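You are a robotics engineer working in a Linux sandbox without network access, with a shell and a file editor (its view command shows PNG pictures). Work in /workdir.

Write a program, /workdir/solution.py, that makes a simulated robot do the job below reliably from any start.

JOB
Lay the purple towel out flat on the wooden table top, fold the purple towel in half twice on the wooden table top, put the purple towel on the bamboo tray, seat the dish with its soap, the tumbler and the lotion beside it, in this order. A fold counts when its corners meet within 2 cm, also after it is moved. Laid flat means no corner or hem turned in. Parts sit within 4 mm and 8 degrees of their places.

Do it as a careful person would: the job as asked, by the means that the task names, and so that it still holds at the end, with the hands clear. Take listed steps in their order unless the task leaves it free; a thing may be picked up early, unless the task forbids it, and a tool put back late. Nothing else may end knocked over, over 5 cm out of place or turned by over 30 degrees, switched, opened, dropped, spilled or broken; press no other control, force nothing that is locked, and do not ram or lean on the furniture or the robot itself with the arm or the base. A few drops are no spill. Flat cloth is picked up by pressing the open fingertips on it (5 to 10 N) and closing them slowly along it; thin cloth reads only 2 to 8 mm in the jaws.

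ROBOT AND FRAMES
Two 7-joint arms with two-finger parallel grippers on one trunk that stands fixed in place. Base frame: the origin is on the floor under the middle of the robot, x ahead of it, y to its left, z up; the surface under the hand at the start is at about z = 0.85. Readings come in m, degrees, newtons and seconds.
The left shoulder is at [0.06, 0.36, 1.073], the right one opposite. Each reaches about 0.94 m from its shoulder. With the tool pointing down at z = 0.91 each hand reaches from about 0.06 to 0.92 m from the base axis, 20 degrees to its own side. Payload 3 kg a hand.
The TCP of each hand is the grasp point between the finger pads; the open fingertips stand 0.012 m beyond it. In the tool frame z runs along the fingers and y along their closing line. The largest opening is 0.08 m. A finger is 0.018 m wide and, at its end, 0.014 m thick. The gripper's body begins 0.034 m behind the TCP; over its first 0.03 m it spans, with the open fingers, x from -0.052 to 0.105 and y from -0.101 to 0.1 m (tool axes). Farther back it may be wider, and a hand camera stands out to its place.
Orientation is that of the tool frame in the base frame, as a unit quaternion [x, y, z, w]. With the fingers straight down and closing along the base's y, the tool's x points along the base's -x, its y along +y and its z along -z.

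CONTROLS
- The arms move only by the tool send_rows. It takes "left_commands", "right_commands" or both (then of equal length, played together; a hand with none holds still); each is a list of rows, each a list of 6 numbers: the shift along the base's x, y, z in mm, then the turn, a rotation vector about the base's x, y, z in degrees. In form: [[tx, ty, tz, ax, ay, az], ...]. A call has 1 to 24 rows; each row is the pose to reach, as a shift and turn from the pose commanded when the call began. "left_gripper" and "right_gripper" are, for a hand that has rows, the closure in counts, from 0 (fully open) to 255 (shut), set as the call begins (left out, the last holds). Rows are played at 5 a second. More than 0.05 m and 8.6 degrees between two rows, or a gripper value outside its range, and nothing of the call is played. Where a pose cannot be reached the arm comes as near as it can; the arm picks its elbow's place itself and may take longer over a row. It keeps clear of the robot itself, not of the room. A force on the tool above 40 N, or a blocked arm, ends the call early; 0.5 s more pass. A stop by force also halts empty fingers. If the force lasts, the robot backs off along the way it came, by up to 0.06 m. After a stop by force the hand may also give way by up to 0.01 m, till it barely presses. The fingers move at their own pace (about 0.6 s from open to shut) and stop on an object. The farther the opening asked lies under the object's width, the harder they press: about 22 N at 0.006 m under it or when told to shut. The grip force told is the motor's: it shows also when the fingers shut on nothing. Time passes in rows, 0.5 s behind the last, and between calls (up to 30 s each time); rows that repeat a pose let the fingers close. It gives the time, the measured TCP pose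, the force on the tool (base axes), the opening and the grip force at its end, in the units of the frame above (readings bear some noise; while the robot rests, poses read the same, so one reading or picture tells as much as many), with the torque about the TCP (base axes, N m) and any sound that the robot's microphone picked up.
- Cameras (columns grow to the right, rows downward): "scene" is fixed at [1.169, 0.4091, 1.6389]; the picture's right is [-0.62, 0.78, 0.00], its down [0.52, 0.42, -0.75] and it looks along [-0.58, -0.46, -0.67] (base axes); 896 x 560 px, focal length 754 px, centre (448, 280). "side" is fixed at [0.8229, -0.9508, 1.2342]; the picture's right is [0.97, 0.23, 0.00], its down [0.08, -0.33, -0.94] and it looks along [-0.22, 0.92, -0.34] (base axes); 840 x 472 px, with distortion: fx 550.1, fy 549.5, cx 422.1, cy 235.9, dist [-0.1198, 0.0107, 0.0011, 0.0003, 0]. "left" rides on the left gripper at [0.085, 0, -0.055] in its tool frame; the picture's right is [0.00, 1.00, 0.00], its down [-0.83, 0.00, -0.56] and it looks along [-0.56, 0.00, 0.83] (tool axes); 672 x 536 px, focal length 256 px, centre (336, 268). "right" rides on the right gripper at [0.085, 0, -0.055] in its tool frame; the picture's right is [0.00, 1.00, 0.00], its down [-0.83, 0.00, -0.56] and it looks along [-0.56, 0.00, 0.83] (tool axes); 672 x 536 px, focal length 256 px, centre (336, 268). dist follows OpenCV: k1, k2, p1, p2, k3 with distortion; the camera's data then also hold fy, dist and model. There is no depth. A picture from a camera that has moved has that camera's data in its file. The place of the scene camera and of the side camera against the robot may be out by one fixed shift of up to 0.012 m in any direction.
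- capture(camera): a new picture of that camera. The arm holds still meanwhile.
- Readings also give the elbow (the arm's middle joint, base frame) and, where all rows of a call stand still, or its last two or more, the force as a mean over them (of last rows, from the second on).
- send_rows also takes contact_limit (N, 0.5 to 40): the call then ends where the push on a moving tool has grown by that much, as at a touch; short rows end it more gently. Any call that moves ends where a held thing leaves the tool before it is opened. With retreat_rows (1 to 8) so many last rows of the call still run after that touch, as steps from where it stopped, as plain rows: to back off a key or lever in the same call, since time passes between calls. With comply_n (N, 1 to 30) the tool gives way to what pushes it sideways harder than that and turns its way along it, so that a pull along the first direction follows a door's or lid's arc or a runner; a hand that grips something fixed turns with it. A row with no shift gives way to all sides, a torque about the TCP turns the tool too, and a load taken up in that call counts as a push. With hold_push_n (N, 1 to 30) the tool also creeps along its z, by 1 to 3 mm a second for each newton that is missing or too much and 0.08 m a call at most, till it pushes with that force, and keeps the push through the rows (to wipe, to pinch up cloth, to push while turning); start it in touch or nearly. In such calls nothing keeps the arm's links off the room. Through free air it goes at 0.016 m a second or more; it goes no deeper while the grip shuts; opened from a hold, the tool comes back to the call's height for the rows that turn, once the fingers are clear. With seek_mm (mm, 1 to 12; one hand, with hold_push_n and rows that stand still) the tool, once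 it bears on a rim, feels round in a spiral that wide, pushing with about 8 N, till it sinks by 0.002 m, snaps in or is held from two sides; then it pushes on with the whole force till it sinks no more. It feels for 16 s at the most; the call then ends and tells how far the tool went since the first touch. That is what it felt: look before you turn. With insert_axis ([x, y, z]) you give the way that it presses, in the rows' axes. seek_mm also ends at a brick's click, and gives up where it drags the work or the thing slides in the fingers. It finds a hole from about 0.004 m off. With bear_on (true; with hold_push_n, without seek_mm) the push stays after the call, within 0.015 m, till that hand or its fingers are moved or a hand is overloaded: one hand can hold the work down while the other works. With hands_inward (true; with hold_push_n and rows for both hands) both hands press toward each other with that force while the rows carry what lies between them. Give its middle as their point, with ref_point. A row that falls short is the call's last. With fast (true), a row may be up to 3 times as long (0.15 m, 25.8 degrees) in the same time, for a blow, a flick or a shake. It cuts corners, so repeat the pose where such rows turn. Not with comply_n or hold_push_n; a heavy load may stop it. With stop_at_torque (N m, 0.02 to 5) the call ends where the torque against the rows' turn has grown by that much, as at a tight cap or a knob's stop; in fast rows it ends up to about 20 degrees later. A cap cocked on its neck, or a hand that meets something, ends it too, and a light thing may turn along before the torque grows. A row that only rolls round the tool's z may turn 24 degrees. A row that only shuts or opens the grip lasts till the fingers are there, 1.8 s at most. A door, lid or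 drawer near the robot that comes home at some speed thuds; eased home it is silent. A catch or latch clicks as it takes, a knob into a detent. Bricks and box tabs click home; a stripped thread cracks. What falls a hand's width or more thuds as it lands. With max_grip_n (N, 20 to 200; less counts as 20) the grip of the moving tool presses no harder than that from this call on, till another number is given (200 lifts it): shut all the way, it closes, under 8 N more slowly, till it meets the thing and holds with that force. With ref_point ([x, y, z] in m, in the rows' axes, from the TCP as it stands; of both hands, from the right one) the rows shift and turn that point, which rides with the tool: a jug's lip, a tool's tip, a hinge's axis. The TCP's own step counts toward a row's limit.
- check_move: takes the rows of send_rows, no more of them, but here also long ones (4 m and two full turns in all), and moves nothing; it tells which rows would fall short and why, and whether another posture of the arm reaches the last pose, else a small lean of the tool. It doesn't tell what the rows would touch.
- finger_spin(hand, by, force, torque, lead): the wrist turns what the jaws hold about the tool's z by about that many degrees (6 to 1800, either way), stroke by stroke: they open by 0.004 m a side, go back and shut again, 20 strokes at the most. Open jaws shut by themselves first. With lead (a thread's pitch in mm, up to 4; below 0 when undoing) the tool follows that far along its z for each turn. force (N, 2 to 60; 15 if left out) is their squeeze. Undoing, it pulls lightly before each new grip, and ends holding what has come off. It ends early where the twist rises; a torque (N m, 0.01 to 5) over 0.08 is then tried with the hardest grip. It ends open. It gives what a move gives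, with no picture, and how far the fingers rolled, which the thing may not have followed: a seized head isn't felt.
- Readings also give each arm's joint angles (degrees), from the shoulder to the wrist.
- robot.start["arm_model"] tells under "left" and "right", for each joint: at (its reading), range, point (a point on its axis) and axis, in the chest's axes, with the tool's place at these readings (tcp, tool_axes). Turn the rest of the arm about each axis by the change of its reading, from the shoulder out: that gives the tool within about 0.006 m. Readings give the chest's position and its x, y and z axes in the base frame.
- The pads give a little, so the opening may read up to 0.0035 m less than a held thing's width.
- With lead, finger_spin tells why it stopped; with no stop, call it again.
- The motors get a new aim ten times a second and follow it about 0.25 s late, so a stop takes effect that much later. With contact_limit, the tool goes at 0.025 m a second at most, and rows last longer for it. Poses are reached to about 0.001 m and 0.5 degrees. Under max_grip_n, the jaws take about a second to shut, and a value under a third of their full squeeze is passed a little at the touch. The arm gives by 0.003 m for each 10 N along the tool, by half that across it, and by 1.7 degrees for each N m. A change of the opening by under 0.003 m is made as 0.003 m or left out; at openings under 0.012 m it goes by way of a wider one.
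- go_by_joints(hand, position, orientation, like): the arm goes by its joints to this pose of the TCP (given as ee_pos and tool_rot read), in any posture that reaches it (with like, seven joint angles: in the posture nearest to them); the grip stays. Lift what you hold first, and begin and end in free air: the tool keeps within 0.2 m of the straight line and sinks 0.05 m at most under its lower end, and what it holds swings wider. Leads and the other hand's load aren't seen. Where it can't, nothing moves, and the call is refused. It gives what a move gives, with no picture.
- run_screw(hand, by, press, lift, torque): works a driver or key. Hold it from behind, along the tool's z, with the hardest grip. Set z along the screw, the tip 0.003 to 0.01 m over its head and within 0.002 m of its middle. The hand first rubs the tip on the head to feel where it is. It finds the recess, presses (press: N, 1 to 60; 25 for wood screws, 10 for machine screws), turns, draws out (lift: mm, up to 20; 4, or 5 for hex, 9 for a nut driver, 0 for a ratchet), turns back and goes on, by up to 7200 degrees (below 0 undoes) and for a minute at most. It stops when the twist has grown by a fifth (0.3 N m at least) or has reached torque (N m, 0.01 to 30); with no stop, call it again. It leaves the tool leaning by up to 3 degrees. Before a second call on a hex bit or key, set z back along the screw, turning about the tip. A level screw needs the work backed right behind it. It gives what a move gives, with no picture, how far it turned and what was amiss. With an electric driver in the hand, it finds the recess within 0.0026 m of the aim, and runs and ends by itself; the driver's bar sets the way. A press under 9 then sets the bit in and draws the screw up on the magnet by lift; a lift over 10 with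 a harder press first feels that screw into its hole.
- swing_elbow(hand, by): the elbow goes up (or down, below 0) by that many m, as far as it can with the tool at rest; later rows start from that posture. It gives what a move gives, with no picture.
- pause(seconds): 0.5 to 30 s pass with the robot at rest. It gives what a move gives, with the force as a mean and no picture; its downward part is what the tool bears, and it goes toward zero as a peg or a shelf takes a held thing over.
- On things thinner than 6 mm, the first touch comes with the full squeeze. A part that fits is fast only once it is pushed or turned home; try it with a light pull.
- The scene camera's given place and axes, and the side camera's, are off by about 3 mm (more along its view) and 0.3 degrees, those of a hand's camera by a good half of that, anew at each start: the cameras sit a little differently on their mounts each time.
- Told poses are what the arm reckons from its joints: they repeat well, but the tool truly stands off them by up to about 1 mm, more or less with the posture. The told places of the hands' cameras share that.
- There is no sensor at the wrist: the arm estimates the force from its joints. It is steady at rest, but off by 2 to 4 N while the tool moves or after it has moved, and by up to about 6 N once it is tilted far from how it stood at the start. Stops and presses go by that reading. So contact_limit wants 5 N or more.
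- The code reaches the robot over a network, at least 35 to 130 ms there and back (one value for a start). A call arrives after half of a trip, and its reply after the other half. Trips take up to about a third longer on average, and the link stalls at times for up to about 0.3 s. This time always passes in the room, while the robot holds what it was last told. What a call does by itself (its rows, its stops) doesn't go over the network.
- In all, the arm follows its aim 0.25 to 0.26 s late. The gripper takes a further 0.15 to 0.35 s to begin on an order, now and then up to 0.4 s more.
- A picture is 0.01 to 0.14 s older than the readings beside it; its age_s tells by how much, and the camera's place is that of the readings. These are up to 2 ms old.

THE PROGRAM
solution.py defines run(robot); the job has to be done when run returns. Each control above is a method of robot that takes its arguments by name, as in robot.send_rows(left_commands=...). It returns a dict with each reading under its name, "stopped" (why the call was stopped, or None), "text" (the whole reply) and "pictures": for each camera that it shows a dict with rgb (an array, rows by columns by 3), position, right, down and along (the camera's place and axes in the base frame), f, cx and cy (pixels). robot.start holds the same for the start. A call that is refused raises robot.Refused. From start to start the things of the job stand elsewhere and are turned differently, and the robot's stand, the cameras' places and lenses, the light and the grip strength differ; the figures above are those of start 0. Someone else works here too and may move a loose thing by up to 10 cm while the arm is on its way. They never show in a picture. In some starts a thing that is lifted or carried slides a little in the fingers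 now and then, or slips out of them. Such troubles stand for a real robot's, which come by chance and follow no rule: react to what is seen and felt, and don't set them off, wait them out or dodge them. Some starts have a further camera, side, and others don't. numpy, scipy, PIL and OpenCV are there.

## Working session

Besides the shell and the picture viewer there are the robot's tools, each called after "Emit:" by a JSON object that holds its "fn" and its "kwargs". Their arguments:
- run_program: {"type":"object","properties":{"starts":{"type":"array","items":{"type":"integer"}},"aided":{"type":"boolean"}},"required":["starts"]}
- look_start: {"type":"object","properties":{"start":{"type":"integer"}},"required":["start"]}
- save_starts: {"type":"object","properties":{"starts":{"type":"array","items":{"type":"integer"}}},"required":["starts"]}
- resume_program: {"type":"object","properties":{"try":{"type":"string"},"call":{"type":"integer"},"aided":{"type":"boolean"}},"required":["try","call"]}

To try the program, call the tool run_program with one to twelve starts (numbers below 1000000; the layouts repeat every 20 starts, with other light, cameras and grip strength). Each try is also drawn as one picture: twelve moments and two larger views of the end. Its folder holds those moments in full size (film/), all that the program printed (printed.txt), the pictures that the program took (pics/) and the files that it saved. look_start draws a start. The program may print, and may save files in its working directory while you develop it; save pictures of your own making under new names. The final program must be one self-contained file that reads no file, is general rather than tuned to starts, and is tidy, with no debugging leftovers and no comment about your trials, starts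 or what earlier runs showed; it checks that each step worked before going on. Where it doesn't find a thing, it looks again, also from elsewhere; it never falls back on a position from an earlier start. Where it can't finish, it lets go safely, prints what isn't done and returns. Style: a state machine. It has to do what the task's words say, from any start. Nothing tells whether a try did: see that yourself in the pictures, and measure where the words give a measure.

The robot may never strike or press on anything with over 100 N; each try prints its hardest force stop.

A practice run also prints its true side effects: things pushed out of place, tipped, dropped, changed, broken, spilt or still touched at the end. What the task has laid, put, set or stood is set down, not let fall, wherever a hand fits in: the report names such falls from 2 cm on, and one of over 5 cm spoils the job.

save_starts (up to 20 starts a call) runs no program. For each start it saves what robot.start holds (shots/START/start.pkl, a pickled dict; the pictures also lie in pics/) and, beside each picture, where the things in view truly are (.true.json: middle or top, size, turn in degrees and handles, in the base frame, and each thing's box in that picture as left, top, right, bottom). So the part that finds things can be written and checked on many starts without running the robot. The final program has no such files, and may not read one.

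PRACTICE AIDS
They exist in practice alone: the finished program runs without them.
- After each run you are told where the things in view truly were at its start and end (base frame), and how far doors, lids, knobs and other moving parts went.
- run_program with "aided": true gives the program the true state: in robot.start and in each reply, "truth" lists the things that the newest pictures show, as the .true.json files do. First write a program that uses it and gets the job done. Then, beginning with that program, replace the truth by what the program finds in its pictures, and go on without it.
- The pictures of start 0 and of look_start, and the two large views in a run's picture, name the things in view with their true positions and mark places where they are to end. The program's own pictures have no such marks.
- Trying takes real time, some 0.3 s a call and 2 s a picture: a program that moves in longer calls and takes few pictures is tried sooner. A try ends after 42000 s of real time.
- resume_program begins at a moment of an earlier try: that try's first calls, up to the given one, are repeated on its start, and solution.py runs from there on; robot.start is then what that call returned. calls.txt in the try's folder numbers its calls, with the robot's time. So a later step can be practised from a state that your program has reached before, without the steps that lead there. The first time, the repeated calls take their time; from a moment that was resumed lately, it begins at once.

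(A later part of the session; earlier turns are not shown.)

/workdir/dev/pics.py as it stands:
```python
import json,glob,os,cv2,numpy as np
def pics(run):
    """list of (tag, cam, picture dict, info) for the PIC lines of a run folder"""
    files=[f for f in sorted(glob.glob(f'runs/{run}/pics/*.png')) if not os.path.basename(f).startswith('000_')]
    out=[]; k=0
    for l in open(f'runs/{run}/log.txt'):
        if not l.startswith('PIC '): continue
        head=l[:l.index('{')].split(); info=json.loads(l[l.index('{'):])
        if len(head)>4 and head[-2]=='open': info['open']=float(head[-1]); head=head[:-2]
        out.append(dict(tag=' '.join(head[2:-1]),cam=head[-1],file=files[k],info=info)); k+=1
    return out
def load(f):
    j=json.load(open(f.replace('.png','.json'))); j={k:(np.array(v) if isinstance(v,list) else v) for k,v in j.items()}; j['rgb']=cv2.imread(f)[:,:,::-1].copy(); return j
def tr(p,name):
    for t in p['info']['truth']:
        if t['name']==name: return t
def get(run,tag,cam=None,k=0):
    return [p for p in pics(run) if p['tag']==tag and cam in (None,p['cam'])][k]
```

```bash
cd /workdir && for s in 162 163 172 178; do echo "== $s"; grep -v '^PIC' runs/041_start$s/log.txt | awk '/S check_bay/{f=1} f' | sed 's/ J \[.*//' | cut -c1-200; done
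```

```text
== 162
S check_bay ok t179-182 c0 [194, -388, 20] rel [[-1, 10, 7], [-4, 6, -9], [1, 1, -6]] d01 12 d32 8 max 17 xy 10 top 39 open 0.27 sides [171, 155, 191, 153]
S find_item ok t182-186 dish [-205.0, 123.0, 14.0] y1 | soap [-203.0, 19.0, 17.0] y-54 | tumbler [-218.0, -71.0, 44.0] y179 | lotion [-200.0, -129.0, 44.0] y-89
   grasp dish h 0.02 p 0 -89>-0 gap 0.015
   take 55.6 F 23.3
S take_item ok t186-196 dish [-205.0, 123.0, 14.0] y1 | soap [-203.0, 19.0, 17.0] y-54 | tumbler [-218.0, -71.0, 44.0] y179 | lotion [-200.0, -129.0, 44.0] y-89
   !! t198 stopped in row 6 (right hand): the held thing left the tool; the commanded pose is now the []
S put_item FAIL t196-198 dish [-205.0, 123.0, 14.0] y1 | soap [-203.0, 19.0, 17.0] y-54 | tumbler [-218.0, -71.0, 44.0] y179 | lotion [-200.0, -129.0, 44.0] y-89
  P put_item: stopped in row 6 (right hand): the held thing left the tool; the commanded pose is now the measured one
S find_item ok t205-208 dish [-192.0, 103.0, 14.0] y9 | soap [-203.0, 19.0, 17.0] y-54 | tumbler [-218.0, -71.0, 44.0] y179 | lotion [-200.0, -129.0, 44.0] y-89
   grasp dish h 0.02 p 0 -81>-0 gap 0.015
   take 55.6 F 23.4
S take_item ok t208-218 dish [-192.0, 103.0, 14.0] y9 | soap [-203.0, 19.0, 17.0] y-54 | tumbler [-218.0, -71.0, 44.0] y179 | lotion [-200.0, -129.0, 44.0] y-89
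   held dish met 0.73 off [-0.0, 1.2, 0.2] tilt 1.0
   !! t226 stopped in row 4 (right hand): the force on the tool changed by as much as was asked; the  []
   lower [-0.1, -0.0, 0.1] True
S put_item ok t218-229 dish [-67.0, -107.0, 28.0] y90 | soap [-203.0, 19.0, 17.0] y-54 | tumbler [-218.0, -71.0, 44.0] y179 | lotion [-200.0, -129.0, 44.0] y-89
S check_seat ok t229-231 dish [-67.0, -107.0, 15.0] y90 | soap [-203.0, 19.0, 17.0] y-54 | tumbler [-218.0, -71.0, 44.0] y179 | lotion [-200.0, -129.0, 44.0] y-89
S rub_dish_in ok t231-241 dish [-67.0, -107.0, 15.0] y90 | soap [-203.0, 19.0, 17.0] y-54 | tumbler [-218.0, -71.0, 44.0] y179 | lotion [-200.0, -129.0, 44.0] y-89
S check_seat ok t241-243 dish [-67.0, -108.0, 15.0] y90 | soap [-203.0, 19.0, 17.0] y-54 | tumbler [-218.0, -71.0, 44.0] y179 | lotion [-200.0, -129.0, 44.0] y-89
S find_item ok t243-246 dish [-67.0, -108.0, 15.0] y90 | soap [-203.0, 19.0, 17.0] y-54 | tumbler [-218.0, -71.0, 44.0] y179 | lotion [-200.0, -129.0, 44.0] y-89
   grasp soap h 0.025 p 0 35>-0 gap 0.015
   take 43.5 F 22.7
S take_item ok t246-254 dish [-67.0, -108.0, 15.0] y90 | soap [-203.0, 19.0, 17.0] y-54 | tumbler [-218.0, -71.0, 44.0] y179 | lotion [-200.0, -129.0, 44.0] y-89
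   held soap met 0.89 off [0.2, 1.0, -5.9] tilt 0.3
   !! t261 stopped in row 5 (right hand): the force on the tool changed by as much as was asked; the  []
   lower [0.6, 0.5, 0.2] True
S put_item ok t254-264 dish [-67.0, -108.0, 15.0] y90 | soap [-67.0, -106.0, 38.0] y-90 | tumbler [-218.0, -71.0, 44.0] y179 | lotion [-200.0, -129.0, 44.0] y-89
S check_seat ok t264-266 dish [-67.0, -108.0, 15.0] y90 | soap [-67.0, -106.0, 27.0] y-90 | tumbler [-218.0, -71.0, 44.0] y179 | lotion [-200.0, -129.0, 44.0] y-89
S find_item ok t266-269 dish [-67.0, -108.0, 15.0] y90 | soap [-67.0, -106.0, 27.0] y-90 | tumbler [-218.0, -71.0, 44.0] y179 | lotion [-200.0, -129.0, 44.0] y-89
   grasp tumbler h 0.064 p 0 60>60 gap 0.015
   take 55.1 F 22.4
S take_item ok t269-278 dish [-67.0, -108.0, 15.0] y90 | soap [-67.0, -106.0, 27.0] y-90 | tumbler [-218.0, -71.0, 44.0] y179 | lotion [-200.0, -129.0, 44.0] y-89
   held tumbler met 0.71 off [-1.0, 0.6, -2.2] tilt 0.6
   !! t286 stopped in row 4 (right hand): the force on the tool changed by as much as was asked; the  []
   lower [-0.2, 0.0, 0.6] True
S put_item ok t278-288 dish [-67.0, -108.0, 15.0] y90 | soap [-67.0, -106.0, 27.0] y-90 | tumbler [19.0, -108.0, 60.0] y178 | lotion [-200.0, -129.0, 44.0] y-89
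S check_seat ok t288-291 dish [-67.0, -108.0, 15.0] y90 | soap [-67.0, -106.0, 27.0] y-90 | tumbler [18.0, -108.0, 45.0] y178 | lotion [-200.0, -129.0, 44.0] y-89
S find_item ok t291-295 dish [-67.0, -108.0, 15.0] y90 | soap [-67.0, -106.0, 27.0] y-90 | tumbler [18.0, -108.0, 45.0] y178 | lotion [-200.0, -129.0, 44.0] y-89
   grasp lotion h 0.049 p 0 150>150 gap 0.015
   take 29.6 F 22.8
S take_item ok t295-308 dish [-67.0, -108.0, 15.0] y90 | soap [-67.0, -106.0, 27.0] y-90 | tumbler [18.0, -108.0, 45.0] y178 | lotion [-200.0, -129.0, 44.0] y-89
   held lotion met 0.85 off [-0.2, -0.1, -1.1] tilt 0.3
   !! t316 stopped in row 6 (right hand): the force on the tool changed by as much as was asked; the  []
   lower [0.0, -0.4, 0.7] True
S put_item ok t308-319 dish [-67.0, -108.0, 15.0] y90 | soap [-67.0, -106.0, 27.0] y-90 | tumbler [18.0, -108.0, 45.0] y178 | lotion [88.0, -107.0, 67.0] y-89
S check_seat ok t319-322 dish [-67.0, -108.0, 15.0] y90 | soap [-67.0, -106.0, 27.0] y-90 | tumbler [18.0, -108.0, 45.0] y178 | lotion [87.0, -108.0, 45.0] y-88
S review ok t322-327 dish [-67.0, -108.0, 15.0] y90 | soap [-67.0, -106.0, 27.0] y-90 | tumbler [18.0, -108.0, 45.0] y178 | lotion [87.0, -108.0, 45.0] y-88
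  P Done.
cpu 12
== 163
S check_bay ok t193-196 c0 [187, -286, 19] rel [[-1, 13, 7], [5, 0, -8], [15, -4, -5]] d01 15 d32 11 max 26 xy 23 top 39 open 0.28 sides [184, 155, 191, 151]
S find_item ok t196-201 dish [-196.0, 96.0, 14.0] y-2 | soap [-200.0, -8.0, 17.0] y-57 | tumbler [-203.0, -90.0, 44.0] y-92 | lotion [-205.0, -156.0, 44.0] y-92
   grasp dish h 0.02 p -10 88>-0 gap 0.015
   take 55.7 F 23.6
S take_item ok t201-211 dish [-196.0, 96.0, 14.0] y-2 | soap [-200.0, -8.0, 17.0] y-57 | tumbler [-203.0, -90.0, 44.0] y-92 | lotion [-205.0, -156.0, 44.0] y-92
   held dish met 0.78 off [-0.0, 0.1, -5.0] tilt 0.7
   !! t220 stopped in row 4 (right hand): the force on the tool changed by as much as was asked; the  []
   lower [0.3, 0.2, 0.6] True
S put_item ok t211-223 dish [-68.0, -108.0, 24.0] y-90 | soap [-200.0, -8.0, 17.0] y-57 | tumbler [-203.0, -90.0, 44.0] y-92 | lotion [-205.0, -156.0, 44.0] y-92
S check_seat ok t223-225 dish [-67.0, -108.0, 15.0] y-90 | soap [-200.0, -8.0, 17.0] y-57 | tumbler [-203.0, -90.0, 44.0] y-92 | lotion [-205.0, -156.0, 44.0] y-92
S rub_dish_in ok t225-235 dish [-67.0, -108.0, 15.0] y-90 | soap [-200.0, -8.0, 17.0] y-57 | tumbler [-203.0, -90.0, 44.0] y-92 | lotion [-205.0, -156.0, 44.0] y-92
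S check_seat ok t235-238 dish [-68.0, -108.0, 15.0] y-90 | soap [-200.0, -8.0, 17.0] y-57 | tumbler [-203.0, -90.0, 44.0] y-92 | lotion [-205.0, -156.0, 44.0] y-92
S find_item ok t238-241 dish [-68.0, -108.0, 15.0] y-90 | soap [-200.0, -8.0, 17.0] y-57 | tumbler [-203.0, -90.0, 44.0] y-92 | lotion [-205.0, -156.0, 44.0] y-92
   grasp soap h 0.025 p -30 33>-0 gap 0.015
   take 43.4 F 22.9
S take_item ok t241-250 dish [-68.0, -108.0, 15.0] y-90 | soap [-200.0, -8.0, 17.0] y-57 | tumbler [-203.0, -90.0, 44.0] y-92 | lotion [-205.0, -156.0, 44.0] y-92
   held soap met 0.93 off [0.4, 0.0, -0.8] tilt 0.5
   !! t258 stopped in row 5 (right hand): the force on the tool changed by as much as was asked; the  []
   lower [0.9, -0.1, 0.6] True
S put_item ok t250-260 dish [-68.0, -108.0, 15.0] y-90 | soap [-69.0, -107.0, 42.0] y-90 | tumbler [-203.0, -90.0, 44.0] y-92 | lotion [-205.0, -156.0, 44.0] y-92
S check_seat ok t260-263 dish [-68.0, -108.0, 15.0] y-90 | soap [-68.0, -109.0, 27.0] y-90 | tumbler [-203.0, -90.0, 44.0] y-92 | lotion [-205.0, -156.0, 44.0] y-92
S find_item ok t263-266 dish [-68.0, -108.0, 15.0] y-90 | soap [-68.0, -109.0, 27.0] y-90 | tumbler [-203.0, -90.0, 44.0] y-92 | lotion [-205.0, -156.0, 44.0] y-92
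   grasp tumbler h 0.064 p 0 60>60 gap 0.015
   take 55.2 F 22.8
S take_item ok t266-276 dish [-68.0, -108.0, 15.0] y-90 | soap [-68.0, -109.0, 27.0] y-90 | tumbler [-203.0, -90.0, 44.0] y-92 | lotion [-205.0, -156.0, 44.0] y-92
   held tumbler met 0.73 off [0.8, -0.4, -1.0] tilt 0.4
   !! t283 stopped in row 4 (right hand): the force on the tool changed by as much as was asked; the  []
   lower [0.3, 0.1, 0.2] True
S put_item ok t276-285 dish [-68.0, -108.0, 15.0] y-90 | soap [-68.0, -109.0, 27.0] y-90 | tumbler [20.0, -107.0, 61.0] y-92 | lotion [-205.0, -156.0, 44.0] y-92
S check_seat ok t285-288 dish [-68.0, -108.0, 15.0] y-90 | soap [-68.0, -109.0, 27.0] y-90 | tumbler [20.0, -108.0, 45.0] y-92 | lotion [-205.0, -156.0, 44.0] y-92
S find_item ok t288-292 dish [-68.0, -108.0, 15.0] y-90 | soap [-68.0, -109.0, 27.0] y-90 | tumbler [20.0, -108.0, 45.0] y-92 | lotion [-205.0, -156.0, 44.0] y-92
   grasp lotion h 0.049 p 10 150>150 gap 0.015
   take 30.0 F 22.9
S take_item ok t292-306 dish [-68.0, -108.0, 15.0] y-90 | soap [-68.0, -109.0, 27.0] y-90 | tumbler [20.0, -108.0, 45.0] y-92 | lotion [-205.0, -156.0, 44.0] y-92
   !! t308 stopped in row 5 (right hand): the held thing left the tool; the commanded pose is now the []
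S put_item FAIL t306-308 dish [-68.0, -108.0, 15.0] y-90 | soap [-68.0, -109.0, 27.0] y-90 | tumbler [20.0, -108.0, 45.0] y-92 | lotion [-205.0, -156.0, 44.0] y-92
  P put_item: stopped in row 5 (right hand): the held thing left the tool; the commanded pose is now the measured one
S find_item ok t317-327 dish [-68.0, -108.0, 15.0] y-90 | soap [-68.0, -109.0, 27.0] y-90 | tumbler [20.0, -108.0, 45.0] y-92 | lotion [-202.0, -96.0, 20.0] y142
   grasp toppled lotion h 0.018 p 0 51>-50 gap 0.015
   take 28.6 F 22.8
   !! t343 stopped in row 5 (right hand): the force on the tool changed by as much as was asked; the  []
   lower [0.4, -0.5, 1.1] True
S stand_up ok t327-346 dish [-68.0, -108.0, 15.0] y-90 | soap [-68.0, -109.0, 27.0] y-90 | tumbler [20.0, -108.0, 45.0] y-92 | lotion [-202.0, -96.0, 20.0] y142
S find_item ok t346-356 dish [-68.0, -108.0, 15.0] y-90 | soap [-68.0, -109.0, 27.0] y-90 | tumbler [20.0, -108.0, 45.0] y-92 | lotion [-166.0, 259.0, 15.0] y40
   take 28.8 F 22.5
   !! t374 stopped in row 4 (right hand): the force on the tool changed by as much as was asked; the  []
   lower [0.2, -0.5, 0.4] True
S stand_up ok t356-378 dish [-68.0, -108.0, 15.0] y-90 | soap [-68.0, -109.0, 27.0] y-90 | tumbler [20.0, -108.0, 45.0] y-92 | lotion [-166.0, 259.0, 15.0] y40
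S find_item ok t378-387 dish [-68.0, -108.0, 15.0] y-90 | soap [-68.0, -109.0, 27.0] y-90 | tumbler [20.0, -108.0, 45.0] y-92 | lotion [-159.0, 249.0, 39.0] y43
   grasp lotion h 0.049 p 10 150>150 gap 0.015
   take 29.7 F 22.9
S take_item ok t387-399 dish [-68.0, -108.0, 15.0] y-90 | soap [-68.0, -109.0, 27.0] y-90 | tumbler [20.0, -108.0, 45.0] y-92 | lotion [-159.0, 249.0, 39.0] y43
   held lotion met 0.72 off [0.1, -0.2, 0.8] tilt 0.2
   !! t409 stopped in row 6 (right hand): the force on the tool changed by as much as was asked; the  []
   lower [0.4, -0.1, 0.2] True
S put_item ok t399-412 dish [-68.0, -108.0, 15.0] y-90 | soap [-68.0, -109.0, 27.0] y-90 | tumbler [20.0, -108.0, 45.0] y-92 | lotion [87.0, -108.0, 68.0] y43
S check_seat ok t412-414 dish [-68.0, -108.0, 15.0] y-90 | soap [-68.0, -109.0, 27.0] y-90 | tumbler [20.0, -108.0, 45.0] y-92 | lotion [89.0, -108.0, 45.0] y43
S review ok t414-420 dish [-68.0, -108.0, 15.0] y-90 | soap [-68.0, -109.0, 27.0] y-90 | tumbler [20.0, -108.0, 45.0] y-92 | lotion [89.0, -108.0, 45.0] y43
  P Done.
cpu 18
== 172
S check_bay ok t174-176 c0 [206, -191, 19] rel [[2, 10, 10], [-9, 19, -8], [-8, 16, -2]] d01 14 d32 7 max 23 xy 21 top 38 open 0.28 sides [184, 133, 192, 165]
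S find_item ok t176-181 dish [-198.0, 107.0, 14.0] y-3 | soap [-204.0, 3.0, 17.0] y-58 | tumbler [-208.0, -79.0, 44.0] y-93 | lotion [-212.0, -145.0, 44.0] y-93
   grasp dish h 0.02 p 0 87>0 gap 0.015
   take 55.4 F 31.8
S take_item ok t181-191 dish [-198.0, 107.0, 14.0] y-3 | soap [-204.0, 3.0, 17.0] y-58 | tumbler [-208.0, -79.0, 44.0] y-93 | lotion [-212.0, -145.0, 44.0] y-93
   held dish met 0.75 off [0.6, -1.0, -5.1] tilt 0.4
   !! t198 stopped in row 4 (right hand): the force on the tool changed by as much as was asked; the  []
   lower [-0.1, -0.1, 0.4] True
S put_item ok t191-201 dish [-67.0, -108.0, 24.0] y-90 | soap [-204.0, 3.0, 17.0] y-58 | tumbler [-208.0, -79.0, 44.0] y-93 | lotion [-212.0, -145.0, 44.0] y-93
S check_seat ok t201-204 dish [-67.0, -109.0, 15.0] y-90 | soap [-204.0, 3.0, 17.0] y-58 | tumbler [-208.0, -79.0, 44.0] y-93 | lotion [-212.0, -145.0, 44.0] y-93
S rub_dish_in ok t204-213 dish [-67.0, -109.0, 15.0] y-90 | soap [-204.0, 3.0, 17.0] y-58 | tumbler [-208.0, -79.0, 44.0] y-93 | lotion [-212.0, -145.0, 44.0] y-93
S check_seat ok t213-216 dish [-68.0, -108.0, 15.0] y-90 | soap [-204.0, 3.0, 17.0] y-58 | tumbler [-208.0, -79.0, 44.0] y-93 | lotion [-212.0, -145.0, 44.0] y-93
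S find_item ok t216-218 dish [-68.0, -108.0, 15.0] y-90 | soap [-204.0, 3.0, 17.0] y-58 | tumbler [-208.0, -79.0, 44.0] y-93 | lotion [-212.0, -145.0, 44.0] y-93
   grasp soap h 0.025 p -20 32>0 gap 0.015
   take 43.3 F 31.9
S take_item ok t218-227 dish [-68.0, -108.0, 15.0] y-90 | soap [-204.0, 3.0, 17.0] y-58 | tumbler [-208.0, -79.0, 44.0] y-93 | lotion [-212.0, -145.0, 44.0] y-93
   held soap met 0.94 off [0.4, -0.6, -0.6] tilt 0.2
   !! t234 stopped in row 4 (right hand): the force on the tool changed by as much as was asked; the  []
   lower [-0.3, 0.3, 0.3] True
S put_item ok t227-237 dish [-68.0, -108.0, 15.0] y-90 | soap [-67.0, -109.0, 43.0] y-90 | tumbler [-208.0, -79.0, 44.0] y-93 | lotion [-212.0, -145.0, 44.0] y-93
S check_seat ok t237-240 dish [-68.0, -108.0, 15.0] y-90 | soap [-68.0, -109.0, 27.0] y-90 | tumbler [-208.0, -79.0, 44.0] y-93 | lotion [-212.0, -145.0, 44.0] y-93
S find_item ok t240-242 dish [-68.0, -108.0, 15.0] y-90 | soap [-68.0, -109.0, 27.0] y-90 | tumbler [-208.0, -79.0, 44.0] y-93 | lotion [-212.0, -145.0, 44.0] y-93
   grasp tumbler h 0.064 p 0 60>60 gap 0.015
   take 55.0 F 32.6
S take_item ok t242-251 dish [-68.0, -108.0, 15.0] y-90 | soap [-68.0, -109.0, 27.0] y-90 | tumbler [-208.0, -79.0, 44.0] y-93 | lotion [-212.0, -145.0, 44.0] y-93
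   !! t253 stopped in row 5 (right hand): the held thing left the tool; the commanded pose is now the []
S put_item FAIL t251-253 dish [-68.0, -108.0, 15.0] y-90 | soap [-68.0, -109.0, 27.0] y-90 | tumbler [-208.0, -79.0, 44.0] y-93 | lotion [-212.0, -145.0, 44.0] y-93
  P put_item: stopped in row 5 (right hand): the held thing left the tool; the commanded pose is now the measured one
S find_item ok t255-258 dish [-68.0, -108.0, 15.0] y-90 | soap [-68.0, -109.0, 27.0] y-90 | tumbler [-206.0, -80.0, 44.0] y-96 | lotion [-212.0, -145.0, 44.0] y-93
   grasp tumbler h 0.064 p 0 60>60 gap 0.015
   take 54.8 F 32.0
S take_item ok t258-268 dish [-68.0, -108.0, 15.0] y-90 | soap [-68.0, -109.0, 27.0] y-90 | tumbler [-206.0, -80.0, 44.0] y-96 | lotion [-212.0, -145.0, 44.0] y-93
   held tumbler met 0.67 off [0.2, 0.0, -1.5] tilt 0.4
   !! t275 stopped in row 4 (right hand): the force on the tool changed by as much as was asked; the  []
   lower [-0.1, 0.1, 0.7] True
S put_item ok t268-277 dish [-68.0, -108.0, 15.0] y-90 | soap [-68.0, -109.0, 27.0] y-90 | tumbler [20.0, -108.0, 61.0] y-96 | lotion [-212.0, -145.0, 44.0] y-93
S check_seat ok t277-279 dish [-68.0, -108.0, 15.0] y-90 | soap [-68.0, -109.0, 27.0] y-90 | tumbler [19.0, -108.0, 45.0] y-96 | lotion [-212.0, -145.0, 44.0] y-93
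S find_item ok t279-283 dish [-68.0, -108.0, 15.0] y-90 | soap [-68.0, -109.0, 27.0] y-90 | tumbler [19.0, -108.0, 45.0] y-96 | lotion [-212.0, -145.0, 44.0] y-93
   grasp lotion h 0.0765 p -30 150>150 gap 0.015
   take 16.8 F 31.5
S take_item ok t283-294 dish [-68.0, -108.0, 15.0] y-90 | soap [-68.0, -109.0, 27.0] y-90 | tumbler [19.0, -108.0, 45.0] y-96 | lotion [-212.0, -145.0, 44.0] y-93
   !! t296 stopped in row 4 (right hand): the held thing left the tool; the commanded pose is now the []
S put_item FAIL t294-296 dish [-68.0, -108.0, 15.0] y-90 | soap [-68.0, -109.0, 27.0] y-90 | tumbler [19.0, -108.0, 45.0] y-96 | lotion [-212.0, -145.0, 44.0] y-93
  P put_item: stopped in row 4 (right hand): the held thing left the tool; the commanded pose is now the measured one
S find_item ok t299-304 dish [-68.0, -108.0, 15.0] y-90 | soap [-68.0, -109.0, 27.0] y-90 | tumbler [19.0, -108.0, 45.0] y-96 | lotion [-211.0, -145.0, 44.0] y-79
   grasp lotion h 0.0765 p -30 150>150 gap 0.015
   take 16.8 F 32.5
S take_item ok t304-316 dish [-68.0, -108.0, 15.0] y-90 | soap [-68.0, -109.0, 27.0] y-90 | tumbler [19.0, -108.0, 45.0] y-96 | lotion [-211.0, -145.0, 44.0] y-79
   held lotion met 0.95 off [0.1, -0.5, -0.5] tilt 0.4
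   lower [0.2, -0.6, 0.9] True
S put_item ok t316-327 dish [-68.0, -108.0, 15.0] y-90 | soap [-68.0, -109.0, 27.0] y-90 | tumbler [19.0, -108.0, 45.0] y-96 | lotion [89.0, -109.0, 66.0] y-79
S check_seat ok t327-329 dish [-68.0, -108.0, 15.0] y-90 | soap [-68.0, -109.0, 27.0] y-90 | tumbler [19.0, -108.0, 45.0] y-96 | lotion [88.0, -109.0, 45.0] y-79
S review ok t329-335 dish [-68.0, -108.0, 15.0] y-90 | soap [-68.0, -109.0, 27.0] y-90 | tumbler [19.0, -108.0, 45.0] y-96 | lotion [88.0, -109.0, 45.0] y-79
  P Done.
cpu 13
== 178
S check_bay ok t179-181 c0 [200, -188, 19] rel [[2, 9, 8], [-1, 13, -6], [10, 1, -7]] d01 12 d32 16 max 19 xy 16 top 39 open 0.27 sides [176, 151, 195, 156]
S find_item ok t181-185 dish [-206.0, 113.0, 14.0] y-4 | soap [-212.0, 10.0, 17.0] y-59 | tumbler [-218.0, -72.0, 44.0] y-94 | lotion [-222.0, -138.0, 44.0] y-94
   grasp dish h 0.02 p 0 86>0 gap 0.015
   take 55.4 F 29.4
S take_item ok t185-195 dish [-206.0, 113.0, 14.0] y-4 | soap [-212.0, 10.0, 17.0] y-59 | tumbler [-218.0, -72.0, 44.0] y-94 | lotion [-222.0, -138.0, 44.0] y-94
   !! t197 stopped in row 7 (right hand): the held thing left the tool; the commanded pose is now the []
S put_item FAIL t195-197 dish [-206.0, 113.0, 14.0] y-4 | soap [-212.0, 10.0, 17.0] y-59 | tumbler [-218.0, -72.0, 44.0] y-94 | lotion [-222.0, -138.0, 44.0] y-94
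  P put_item: stopped in row 7 (right hand): the held thing left the tool; the commanded pose is now the measured one
S find_item ok t200-203 dish [-190.0, 88.0, 16.0] y-14 | soap [-213.0, 9.0, 17.0] y-59 | tumbler [-218.0, -72.0, 44.0] y-94 | lotion [-222.0, -138.0, 44.0] y-94
   grasp dish h 0.02 p 0 77>0 gap 0.015
   take 55.7 F 30.2
S take_item ok t203-212 dish [-190.0, 88.0, 16.0] y-14 | soap [-213.0, 9.0, 17.0] y-59 | tumbler [-218.0, -72.0, 44.0] y-94 | lotion [-222.0, -138.0, 44.0] y-94
   held dish met 0.67 off [-0.0, -0.6, -2.8] tilt 0.7
   !! t220 stopped in row 4 (right hand): the force on the tool changed by as much as was asked; the  []
   lower [0.2, 0.5, 3.6] False
   held dish met 0.69 off [-0.1, 0.0, -2.8] tilt 0.4
   !! t224 stopped in row 4 (right hand): the force on the tool changed by as much as was asked; the  []
   lower [-0.3, 0.8, 0.7] True
S put_item ok t212-227 dish [-69.0, -109.0, 26.0] y-90 | soap [-213.0, 9.0, 17.0] y-59 | tumbler [-218.0, -72.0, 44.0] y-94 | lotion [-222.0, -138.0, 44.0] y-94
S check_seat ok t227-230 dish [-68.0, -108.0, 15.0] y-90 | soap [-213.0, 9.0, 17.0] y-59 | tumbler [-218.0, -72.0, 44.0] y-94 | lotion [-222.0, -138.0, 44.0] y-94
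S rub_dish_in ok t230-239 dish [-68.0, -108.0, 15.0] y-90 | soap [-213.0, 9.0, 17.0] y-59 | tumbler [-218.0, -72.0, 44.0] y-94 | lotion [-222.0, -138.0, 44.0] y-94
S check_seat ok t239-241 dish [-68.0, -108.0, 15.0] y-90 | soap [-213.0, 9.0, 17.0] y-59 | tumbler [-218.0, -72.0, 44.0] y-94 | lotion [-222.0, -138.0, 44.0] y-94
S find_item ok t241-244 dish [-68.0, -108.0, 15.0] y-90 | soap [-213.0, 9.0, 17.0] y-59 | tumbler [-218.0, -72.0, 44.0] y-94 | lotion [-222.0, -138.0, 44.0] y-94
   grasp soap h 0.025 p -30 31>0 gap 0.015
   take 43.2 F 30.3
S take_item ok t244-252 dish [-68.0, -108.0, 15.0] y-90 | soap [-213.0, 9.0, 17.0] y-59 | tumbler [-218.0, -72.0, 44.0] y-94 | lotion [-222.0, -138.0, 44.0] y-94
   held soap met 0.84 off [0.3, -0.2, -0.8] tilt 0.6
   !! t260 stopped in row 4 (right hand): the force on the tool changed by as much as was asked; the  []
   lower [0.4, -0.1, 0.4] True
S put_item ok t252-263 dish [-68.0, -108.0, 15.0] y-90 | soap [-69.0, -108.0, 44.0] y-90 | tumbler [-218.0, -72.0, 44.0] y-94 | lotion [-222.0, -138.0, 44.0] y-94
S check_seat ok t263-265 dish [-68.0, -108.0, 15.0] y-90 | soap [-68.0, -108.0, 27.0] y-90 | tumbler [-218.0, -72.0, 44.0] y-94 | lotion [-222.0, -138.0, 44.0] y-94
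S find_item ok t265-268 dish [-68.0, -108.0, 15.0] y-90 | soap [-68.0, -108.0, 27.0] y-90 | tumbler [-218.0, -72.0, 44.0] y-94 | lotion [-222.0, -138.0, 44.0] y-94
   grasp tumbler h 0.064 p 0 60>60 gap 0.015
   take 55.2 F 30.1
S take_item ok t268-276 dish [-68.0, -108.0, 15.0] y-90 | soap [-68.0, -108.0, 27.0] y-90 | tumbler [-218.0, -72.0, 44.0] y-94 | lotion [-222.0, -138.0, 44.0] y-94
   held tumbler met 0.66 off [-0.1, 0.2, -1.6] tilt 0.4
   !! t283 stopped in row 4 (right hand): the force on the tool changed by as much as was asked; the  []
   lower [0.4, 0.5, 0.4] True
S put_item ok t276-286 dish [-68.0, -108.0, 15.0] y-90 | soap [-68.0, -108.0, 27.0] y-90 | tumbler [19.0, -108.0, 60.0] y-94 | lotion [-222.0, -138.0, 44.0] y-94
S check_seat ok t286-288 dish [-68.0, -108.0, 15.0] y-90 | soap [-67.0, -108.0, 27.0] y-90 | tumbler [20.0, -107.0, 45.0] y-94 | lotion [-222.0, -138.0, 44.0] y-94
S find_item ok t288-292 dish [-68.0, -108.0, 15.0] y-90 | soap [-67.0, -108.0, 27.0] y-90 | tumbler [20.0, -107.0, 45.0] y-94 | lotion [-222.0, -138.0, 44.0] y-94
   grasp lotion h 0.049 p 20 150>150 gap 0.015
   take 29.8 F 30.0
S take_item ok t292-304 dish [-68.0, -108.0, 15.0] y-90 | soap [-67.0, -108.0, 27.0] y-90 | tumbler [20.0, -107.0, 45.0] y-94 | lotion [-222.0, -138.0, 44.0] y-94
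   held lotion met 0.61 off [-0.3, -0.2, 0.5] tilt 0.5
   !! t313 stopped in row 6 (right hand): the force on the tool changed by as much as was asked; the  []
   lower [-0.0, -0.5, 0.4] True
S put_item ok t304-315 dish [-68.0, -108.0, 15.0] y-90 | soap [-67.0, -108.0, 27.0] y-90 | tumbler [20.0, -107.0, 45.0] y-94 | lotion [88.0, -107.0, 67.0] y-93
S check_seat ok t315-318 dish [-68.0, -108.0, 15.0] y-90 | soap [-67.0, -108.0, 27.0] y-90 | tumbler [20.0, -107.0, 45.0] y-94 | lotion [88.0, -108.0, 45.0] y-93
S review ok t318-323 dish [-68.0, -108.0, 15.0] y-90 | soap [-67.0, -108.0, 27.0] y-90 | tumbler [20.0, -107.0, 45.0] y-94 | lotion [88.0, -108.0, 45.0] y-93
  P Done.
cpu 14
```

```bash
cd /workdir && for s in 163 172; do echo "== $s"; grep -v '^PIC' runs/041_start$s/log.txt | awk '{print} /S check_bay/{exit}' | sed 's/ J \[.*//' | cut -c1-250; done; cat dev/sheet.py; cat dev/brief.py
```

```text
== 163
start None
S survey ok t0-11 c0 [184, 194, 3] rel [[7, -1, 18], [-38, 279, 24], [-112, 270, 0]] d01 19 d32 78 max 297 xy 296 top 34 open 0.31 sides [102, 282, 107, 287]
S bring_towel ok t11-31 c0 [148, -8, 3] rel [[7, -2, 18], [-5, 280, 24], [-80, 281, 0]] d01 19 d32 79 max 297 xy 296 top 33 open 0.32 sides [97, 278, 103, 289]
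   pinch 0.03 [4.5, 4.5]
   pinch_top_layer [4.5, 4.5]
S spread_towel ok t31-60 c0 [148, -8, 3] rel [[7, -2, 18], [-5, 280, 24], [-80, 281, 0]] d01 19 d32 79 max 297 xy 296 top 33 open 0.32 sides [97, 278, 103, 289]
S check_flat ok t60-63 c0 [35, -81, 3] rel [[350, 14, 2], [347, 302, 3], [-2, 298, 0]] d01 350 d32 349 max 460 xy 460 top 8 open 0.98 sides [350, 288, 346, 297]
   draw_to [-35, -35]
   scoop [2.8, 3.1] hem [[23, 22], [18, 22]] c0 [-22, -80, -3] rel [[358, 9, 9], [358, 304, 9], [1, 295, -4]] d01 358 d32 357 max 470 xy 470 top 6 open 1.00 sides [359, 292, 351, 298]
S fold_once ok t63-102 c0 [258, -57, 12] rel [[-4, -11, -5], [-6, 282, -4], [-8, 284, 1]] d01 13 d32 6 max 295 xy 295 top 24 open 0.53 sides [172, 294, 173, 299]
S turn_strip ok t102-119 c0 [-14, -54, 8] rel [[-10, 4, -8], [286, 7, 0], [287, 9, 5]] d01 13 d32 5 max 297 xy 297 top 23 open 0.52 sides [292, 175, 297, 175]
   scoop [5.3, 5.6] hem [[75, 78], [24, 20]] c0 [-14, -54, 8] rel [[-10, 4, -8], [286, 7, 0], [287, 9, 5]] d01 13 d32 5 max 297 xy 297 top 23 open 0.52 sides [292, 175, 297, 175]
S fold_twice ok t119-142 c0 [200, -59, 15] rel [[-6, 2, 6], [0, 4, -11], [2, 8, -6]] d01 9 d32 7 max 18 xy 10 top 32 open 0.26 sides [142, 193, 136, 188]
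S draw_packet ok t142-157 c0 [-18, -29, 15] rel [[1, 9, 6], [5, -2, -11], [9, -3, -6]] d01 11 d32 6 max 21 xy 14 top 30 open 0.27 sides [179, 148, 180, 151]
S draw_packet ok t157-169 c0 [-31, -23, 11] rel [[2, 9, 7], [6, -2, -10], [9, -4, -4]] d01 12 d32 7 max 21 xy 15 top 30 open 0.27 sides [179, 148, 183, 149]
   scoop [80.1, 10.6] hem [[196, 198], [27, 29]] c0 [-31, -23, 11] rel [[2, 9, 7], [6, -2, -10], [9, -4, -4]] d01 12 d32 7 max 21 xy 15 top 30 open 0.27 sides [179, 148, 183, 149]
S carry_towel ok t169-193 c0 [408, -283, 233] rel [[12, 12, 9], [-29, 18, -32], [-21, 7, -31]] d01 19 d32 14 max 58 xy 41 top 242 open 0.12 sides [179, 148, 183, 149]
S check_bay ok t193-196 c0 [187, -286, 19] rel [[-1, 13, 7], [5, 0, -8], [15, -4, -5]] d01 15 d32 11 max 26 xy 23 top 39 open 0.28 sides [184, 155, 191, 151]
== 172
start None
S survey ok t0-12 c0 [155, 301, 3] rel [[7, -3, 18], [59, 275, 25], [-14, 292, 0]] d01 20 d32 79 max 296 xy 296 top 34 open 0.31 sides [109, 284, 104, 286]
S bring_towel ok t12-29 c0 [144, 94, 3] rel [[7, -2, 18], [2, 281, 24], [-73, 285, 0]] d01 19 d32 79 max 298 xy 298 top 33 open 0.31 sides [100, 282, 105, 294]
   pinch 0.03 [4.2, 4.2]
   pinch_top_layer [4.2, 4.2]
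S spread_towel ok t29-57 c0 [144, 94, 3] rel [[7, -2, 18], [2, 281, 24], [-73, 285, 0]] d01 19 d32 79 max 298 xy 298 top 33 open 0.31 sides [100, 282, 105, 294]
S check_flat ok t57-60 c0 [60, -2, 3] rel [[352, 33, 3], [322, 325, 3], [-24, 297, 0]] d01 354 d32 347 max 459 xy 459 top 11 open 1.00 sides [356, 292, 348, 298]
   draw_to [-37, -59]
   scoop [2.9, 2.9] hem [[20, 21], [17, 19]] c0 [-21, 2, -6] rel [[355, 7, 12], [357, 305, 13], [2, 296, -3]] d01 355 d32 355 max 470 xy 470 top 7 open 1.00 sides [356, 296, 355, 301]
S fold_once ok t60-99 c0 [258, 22, 11] rel [[-10, -13, -5], [-4, 283, -3], [-2, 286, 3]] d01 17 d32 7 max 299 xy 299 top 24 open 0.52 sides [170, 298, 180, 298]
S turn_strip ok t99-115 c0 [-18, 48, 4] rel [[-7, 10, -17], [286, 1, 3], [288, -1, 10]] d01 21 d32 8 max 296 xy 295 top 23 open 0.52 sides [289, 170, 307, 181]
   scoop [5.3, 5.0] hem [[69, 81], [27, 18]] c0 [-18, 48, 4] rel [[-7, 10, -17], [286, 1, 3], [288, -1, 10]] d01 21 d32 8 max 296 xy 295 top 23 open 0.52 sides [289, 170, 307, 181]
S fold_twice ok t115-136 c0 [221, 50, 12] rel [[-7, 4, 11], [-20, -7, -8], [-17, -9, -2]] d01 14 d32 7 max 26 xy 21 top 34 open 0.27 sides [149, 177, 142, 185]
S draw_packet ok t136-152 c0 [-15, 66, 12] rel [[5, 8, 10], [-7, 19, -9], [-9, 16, -3]] d01 14 d32 7 max 25 xy 20 top 33 open 0.26 sides [176, 139, 184, 162]
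   scoop [80.0, 9.9] hem [[183, 190], [18, 22]] c0 [-15, 66, 12] rel [[5, 8, 10], [-7, 19, -9], [-9, 16, -3]] d01 14 d32 7 max 25 xy 20 top 33 open 0.26 sides [176, 139, 184, 162]
S carry_towel ok t152-174 c0 [426, -190, 222] rel [[6, 9, 6], [-26, 27, -23], [-27, 22, -17]] d01 12 d32 8 max 47 xy 37 top 228 open 0.13 sides [176, 139, 184, 162]
S check_bay ok t174-176 c0 [206, -191, 19] rel [[2, 10, 10], [-9, 19, -8], [-8, 16, -2]] d01 14 d32 7 max 23 xy 21 top 38 open 0.28 sides [184, 133, 192, 165]
"""python dev/sheet.py RUN 'tag cam [x y w h]' ... -> /tmp/s.png"""
import sys; sys.path.insert(0,'/workdir/dev')
from pics import *
def sheet(run,specs,cols=3,size=(400,300),out='/tmp/s.png'):
    ims=[]
    for sp in specs:
        w=sp.split(); r=run
        if '@' in w[0]: w[0],r=w[0].split('@')
        k=0
        if '#' in w[0]: w[0],k=w[0].split('#'); k=int(k)
        im=cv2.imread(get(r,w[0],w[1],k)['file'])
        if len(w)>2: x,y,a,b=map(int,w[2:]); im=im[y:y+b,x:x+a]
        s=min(size[0]/im.shape[1],size[1]/im.shape[0]); im=cv2.resize(im,None,fx=s,fy=s,interpolation=cv2.INTER_AREA if s<1 else cv2.INTER_CUBIC)
        c=np.zeros((size[1],size[0],3),np.uint8); c[:im.shape[0],:im.shape[1]]=im[:size[1],:size[0]]
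        cv2.putText(c,' '.join(sp.split()[:2]),(4,14),0,.45,(0,255,255),1); ims.append(c)
    while len(ims)%cols: ims.append(np.zeros_like(ims[0]))
    cv2.imwrite(out,np.vstack([np.hstack(ims[i:i+cols]) for i in range(0,len(ims),cols)]))
if __name__=='__main__': sheet(sys.argv[1],sys.argv[2:])
"""python dev/brief.py RUN  -> failures and fold offsets per start"""
import sys,glob,re
for d in sorted(glob.glob(f'runs/{sys.argv[1]}*')):
    L=[l.rstrip() for l in open(d+'/log.txt') if not l.startswith('PIC')]
    print('==',d.split('/')[-1]); last=None;n=0
    for l in L:
        m=re.match(r'S (fold_once|fold_twice|check_bay) (\w+) (t\S+) c0 (\[.*?\]) rel (\[\[.*\]\]) d01.* max (\d+) xy (\d+) top (\d+) open (\S+)',l); o=None
        if m and m[2]=='ok':
            r=eval(m[5]); xy=lambda a,b=(0,0,0):(a[0]-b[0],a[1]-b[1])
            o=f'  {m[1]} c1-c0 {xy(r[0])} c2-c3 {xy(r[1],r[2])}'+('' if m[1]=='fold_once' else f' c0-c3 {xy((0,0),r[2])} c1-c2 {xy(r[0],r[1])} xy {m[7]} 3d {m[6]} top {m[8]} open {m[9]}')
        elif l.startswith('  P') or 'Error' in l or l.startswith('   !!') and 'as much as was asked' not in l: o=re.sub(r't\d+ ','',l)[:170]
        if o and o==last: n+=1; continue
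        if o:
            if n: print(f'     (x{n+1})')
            print(o); last=o; n=0
```

```bash
cd /workdir && grep '^PIC' runs/041_start172/log.txt | cut -c1-40 | head -40; python dev/sheet.py 041_start172 'turn_strip#1 left' 'turn_strip#0 right' 'fold_twice#0 left' 'fold_twice#0 right' 'fold_twice#1 left' 'fold_twice#1 right'
```

```text
PIC 1 survey right open 0.0800 {"tcp": [
PIC 2 survey left open 0.0800 {"tcp": [0
PIC 3 survey right open 0.0800 {"tcp": [
PIC 4 survey right open 0.0800 {"tcp": [
PIC 5 bring_towel left open 0.0800 {"tcp
PIC 6 bring_towel left open 0.0400 {"tcp
PIC 7 bring_towel left open 0.0800 {"tcp
PIC 8 spread_towel left open 0.0297 {"tc
PIC 9 spread_towel right open 0.0298 {"t
PIC 10 check_flat left open 0.0800 {"tcp
PIC 11 check_flat right open 0.0800 {"tc
PIC 12 fold_once right open 0.0297 {"tcp
PIC 13 fold_once left open 0.0306 {"tcp"
PIC 14 fold_once left open 0.0796 {"tcp"
PIC 15 fold_once right open 0.0800 {"tcp
PIC 16 fold_once left open 0.0029 {"tcp"
PIC 17 fold_once right open 0.0029 {"tcp
PIC 18 fold_once left open 0.0798 {"tcp"
PIC 19 fold_once right open 0.0798 {"tcp
PIC 20 turn_strip left open 0.0798 {"tcp
PIC 21 turn_strip left open 0.0798 {"tcp
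PIC 22 turn_strip right open 0.0798 {"tc
PIC 23 fold_twice left open 0.0050 {"tcp
PIC 24 fold_twice right open 0.0050 {"tc
PIC 25 fold_twice left open 0.0800 {"tcp
PIC 26 fold_twice right open 0.0800 {"tc
PIC 27 draw_packet right open 0.0800 {"t
PIC 28 draw_packet right open 0.0800 {"t
PIC 29 carry_towel right open 0.0093 {"t
PIC 30 check_bay right open 0.0796 {"tcp
PIC 31 find_item right open 0.0796 {"tcp
PIC 32 take_item right open 0.0756 {"tcp
PIC 33 put_item right open 0.0550 {"tcp"
PIC 34 check_seat right open 0.0800 {"tc
PIC 35 check_seat right open 0.0800 {"tc
PIC 36 find_item right open 0.0800 {"tcp
PIC 37 take_item right open 0.0640 {"tcp
PIC 38 put_item right open 0.0433 {"tcp"
PIC 39 check_seat right open 0.0800 {"tc
PIC 40 find_item right open 0.0800 {"tcp
```

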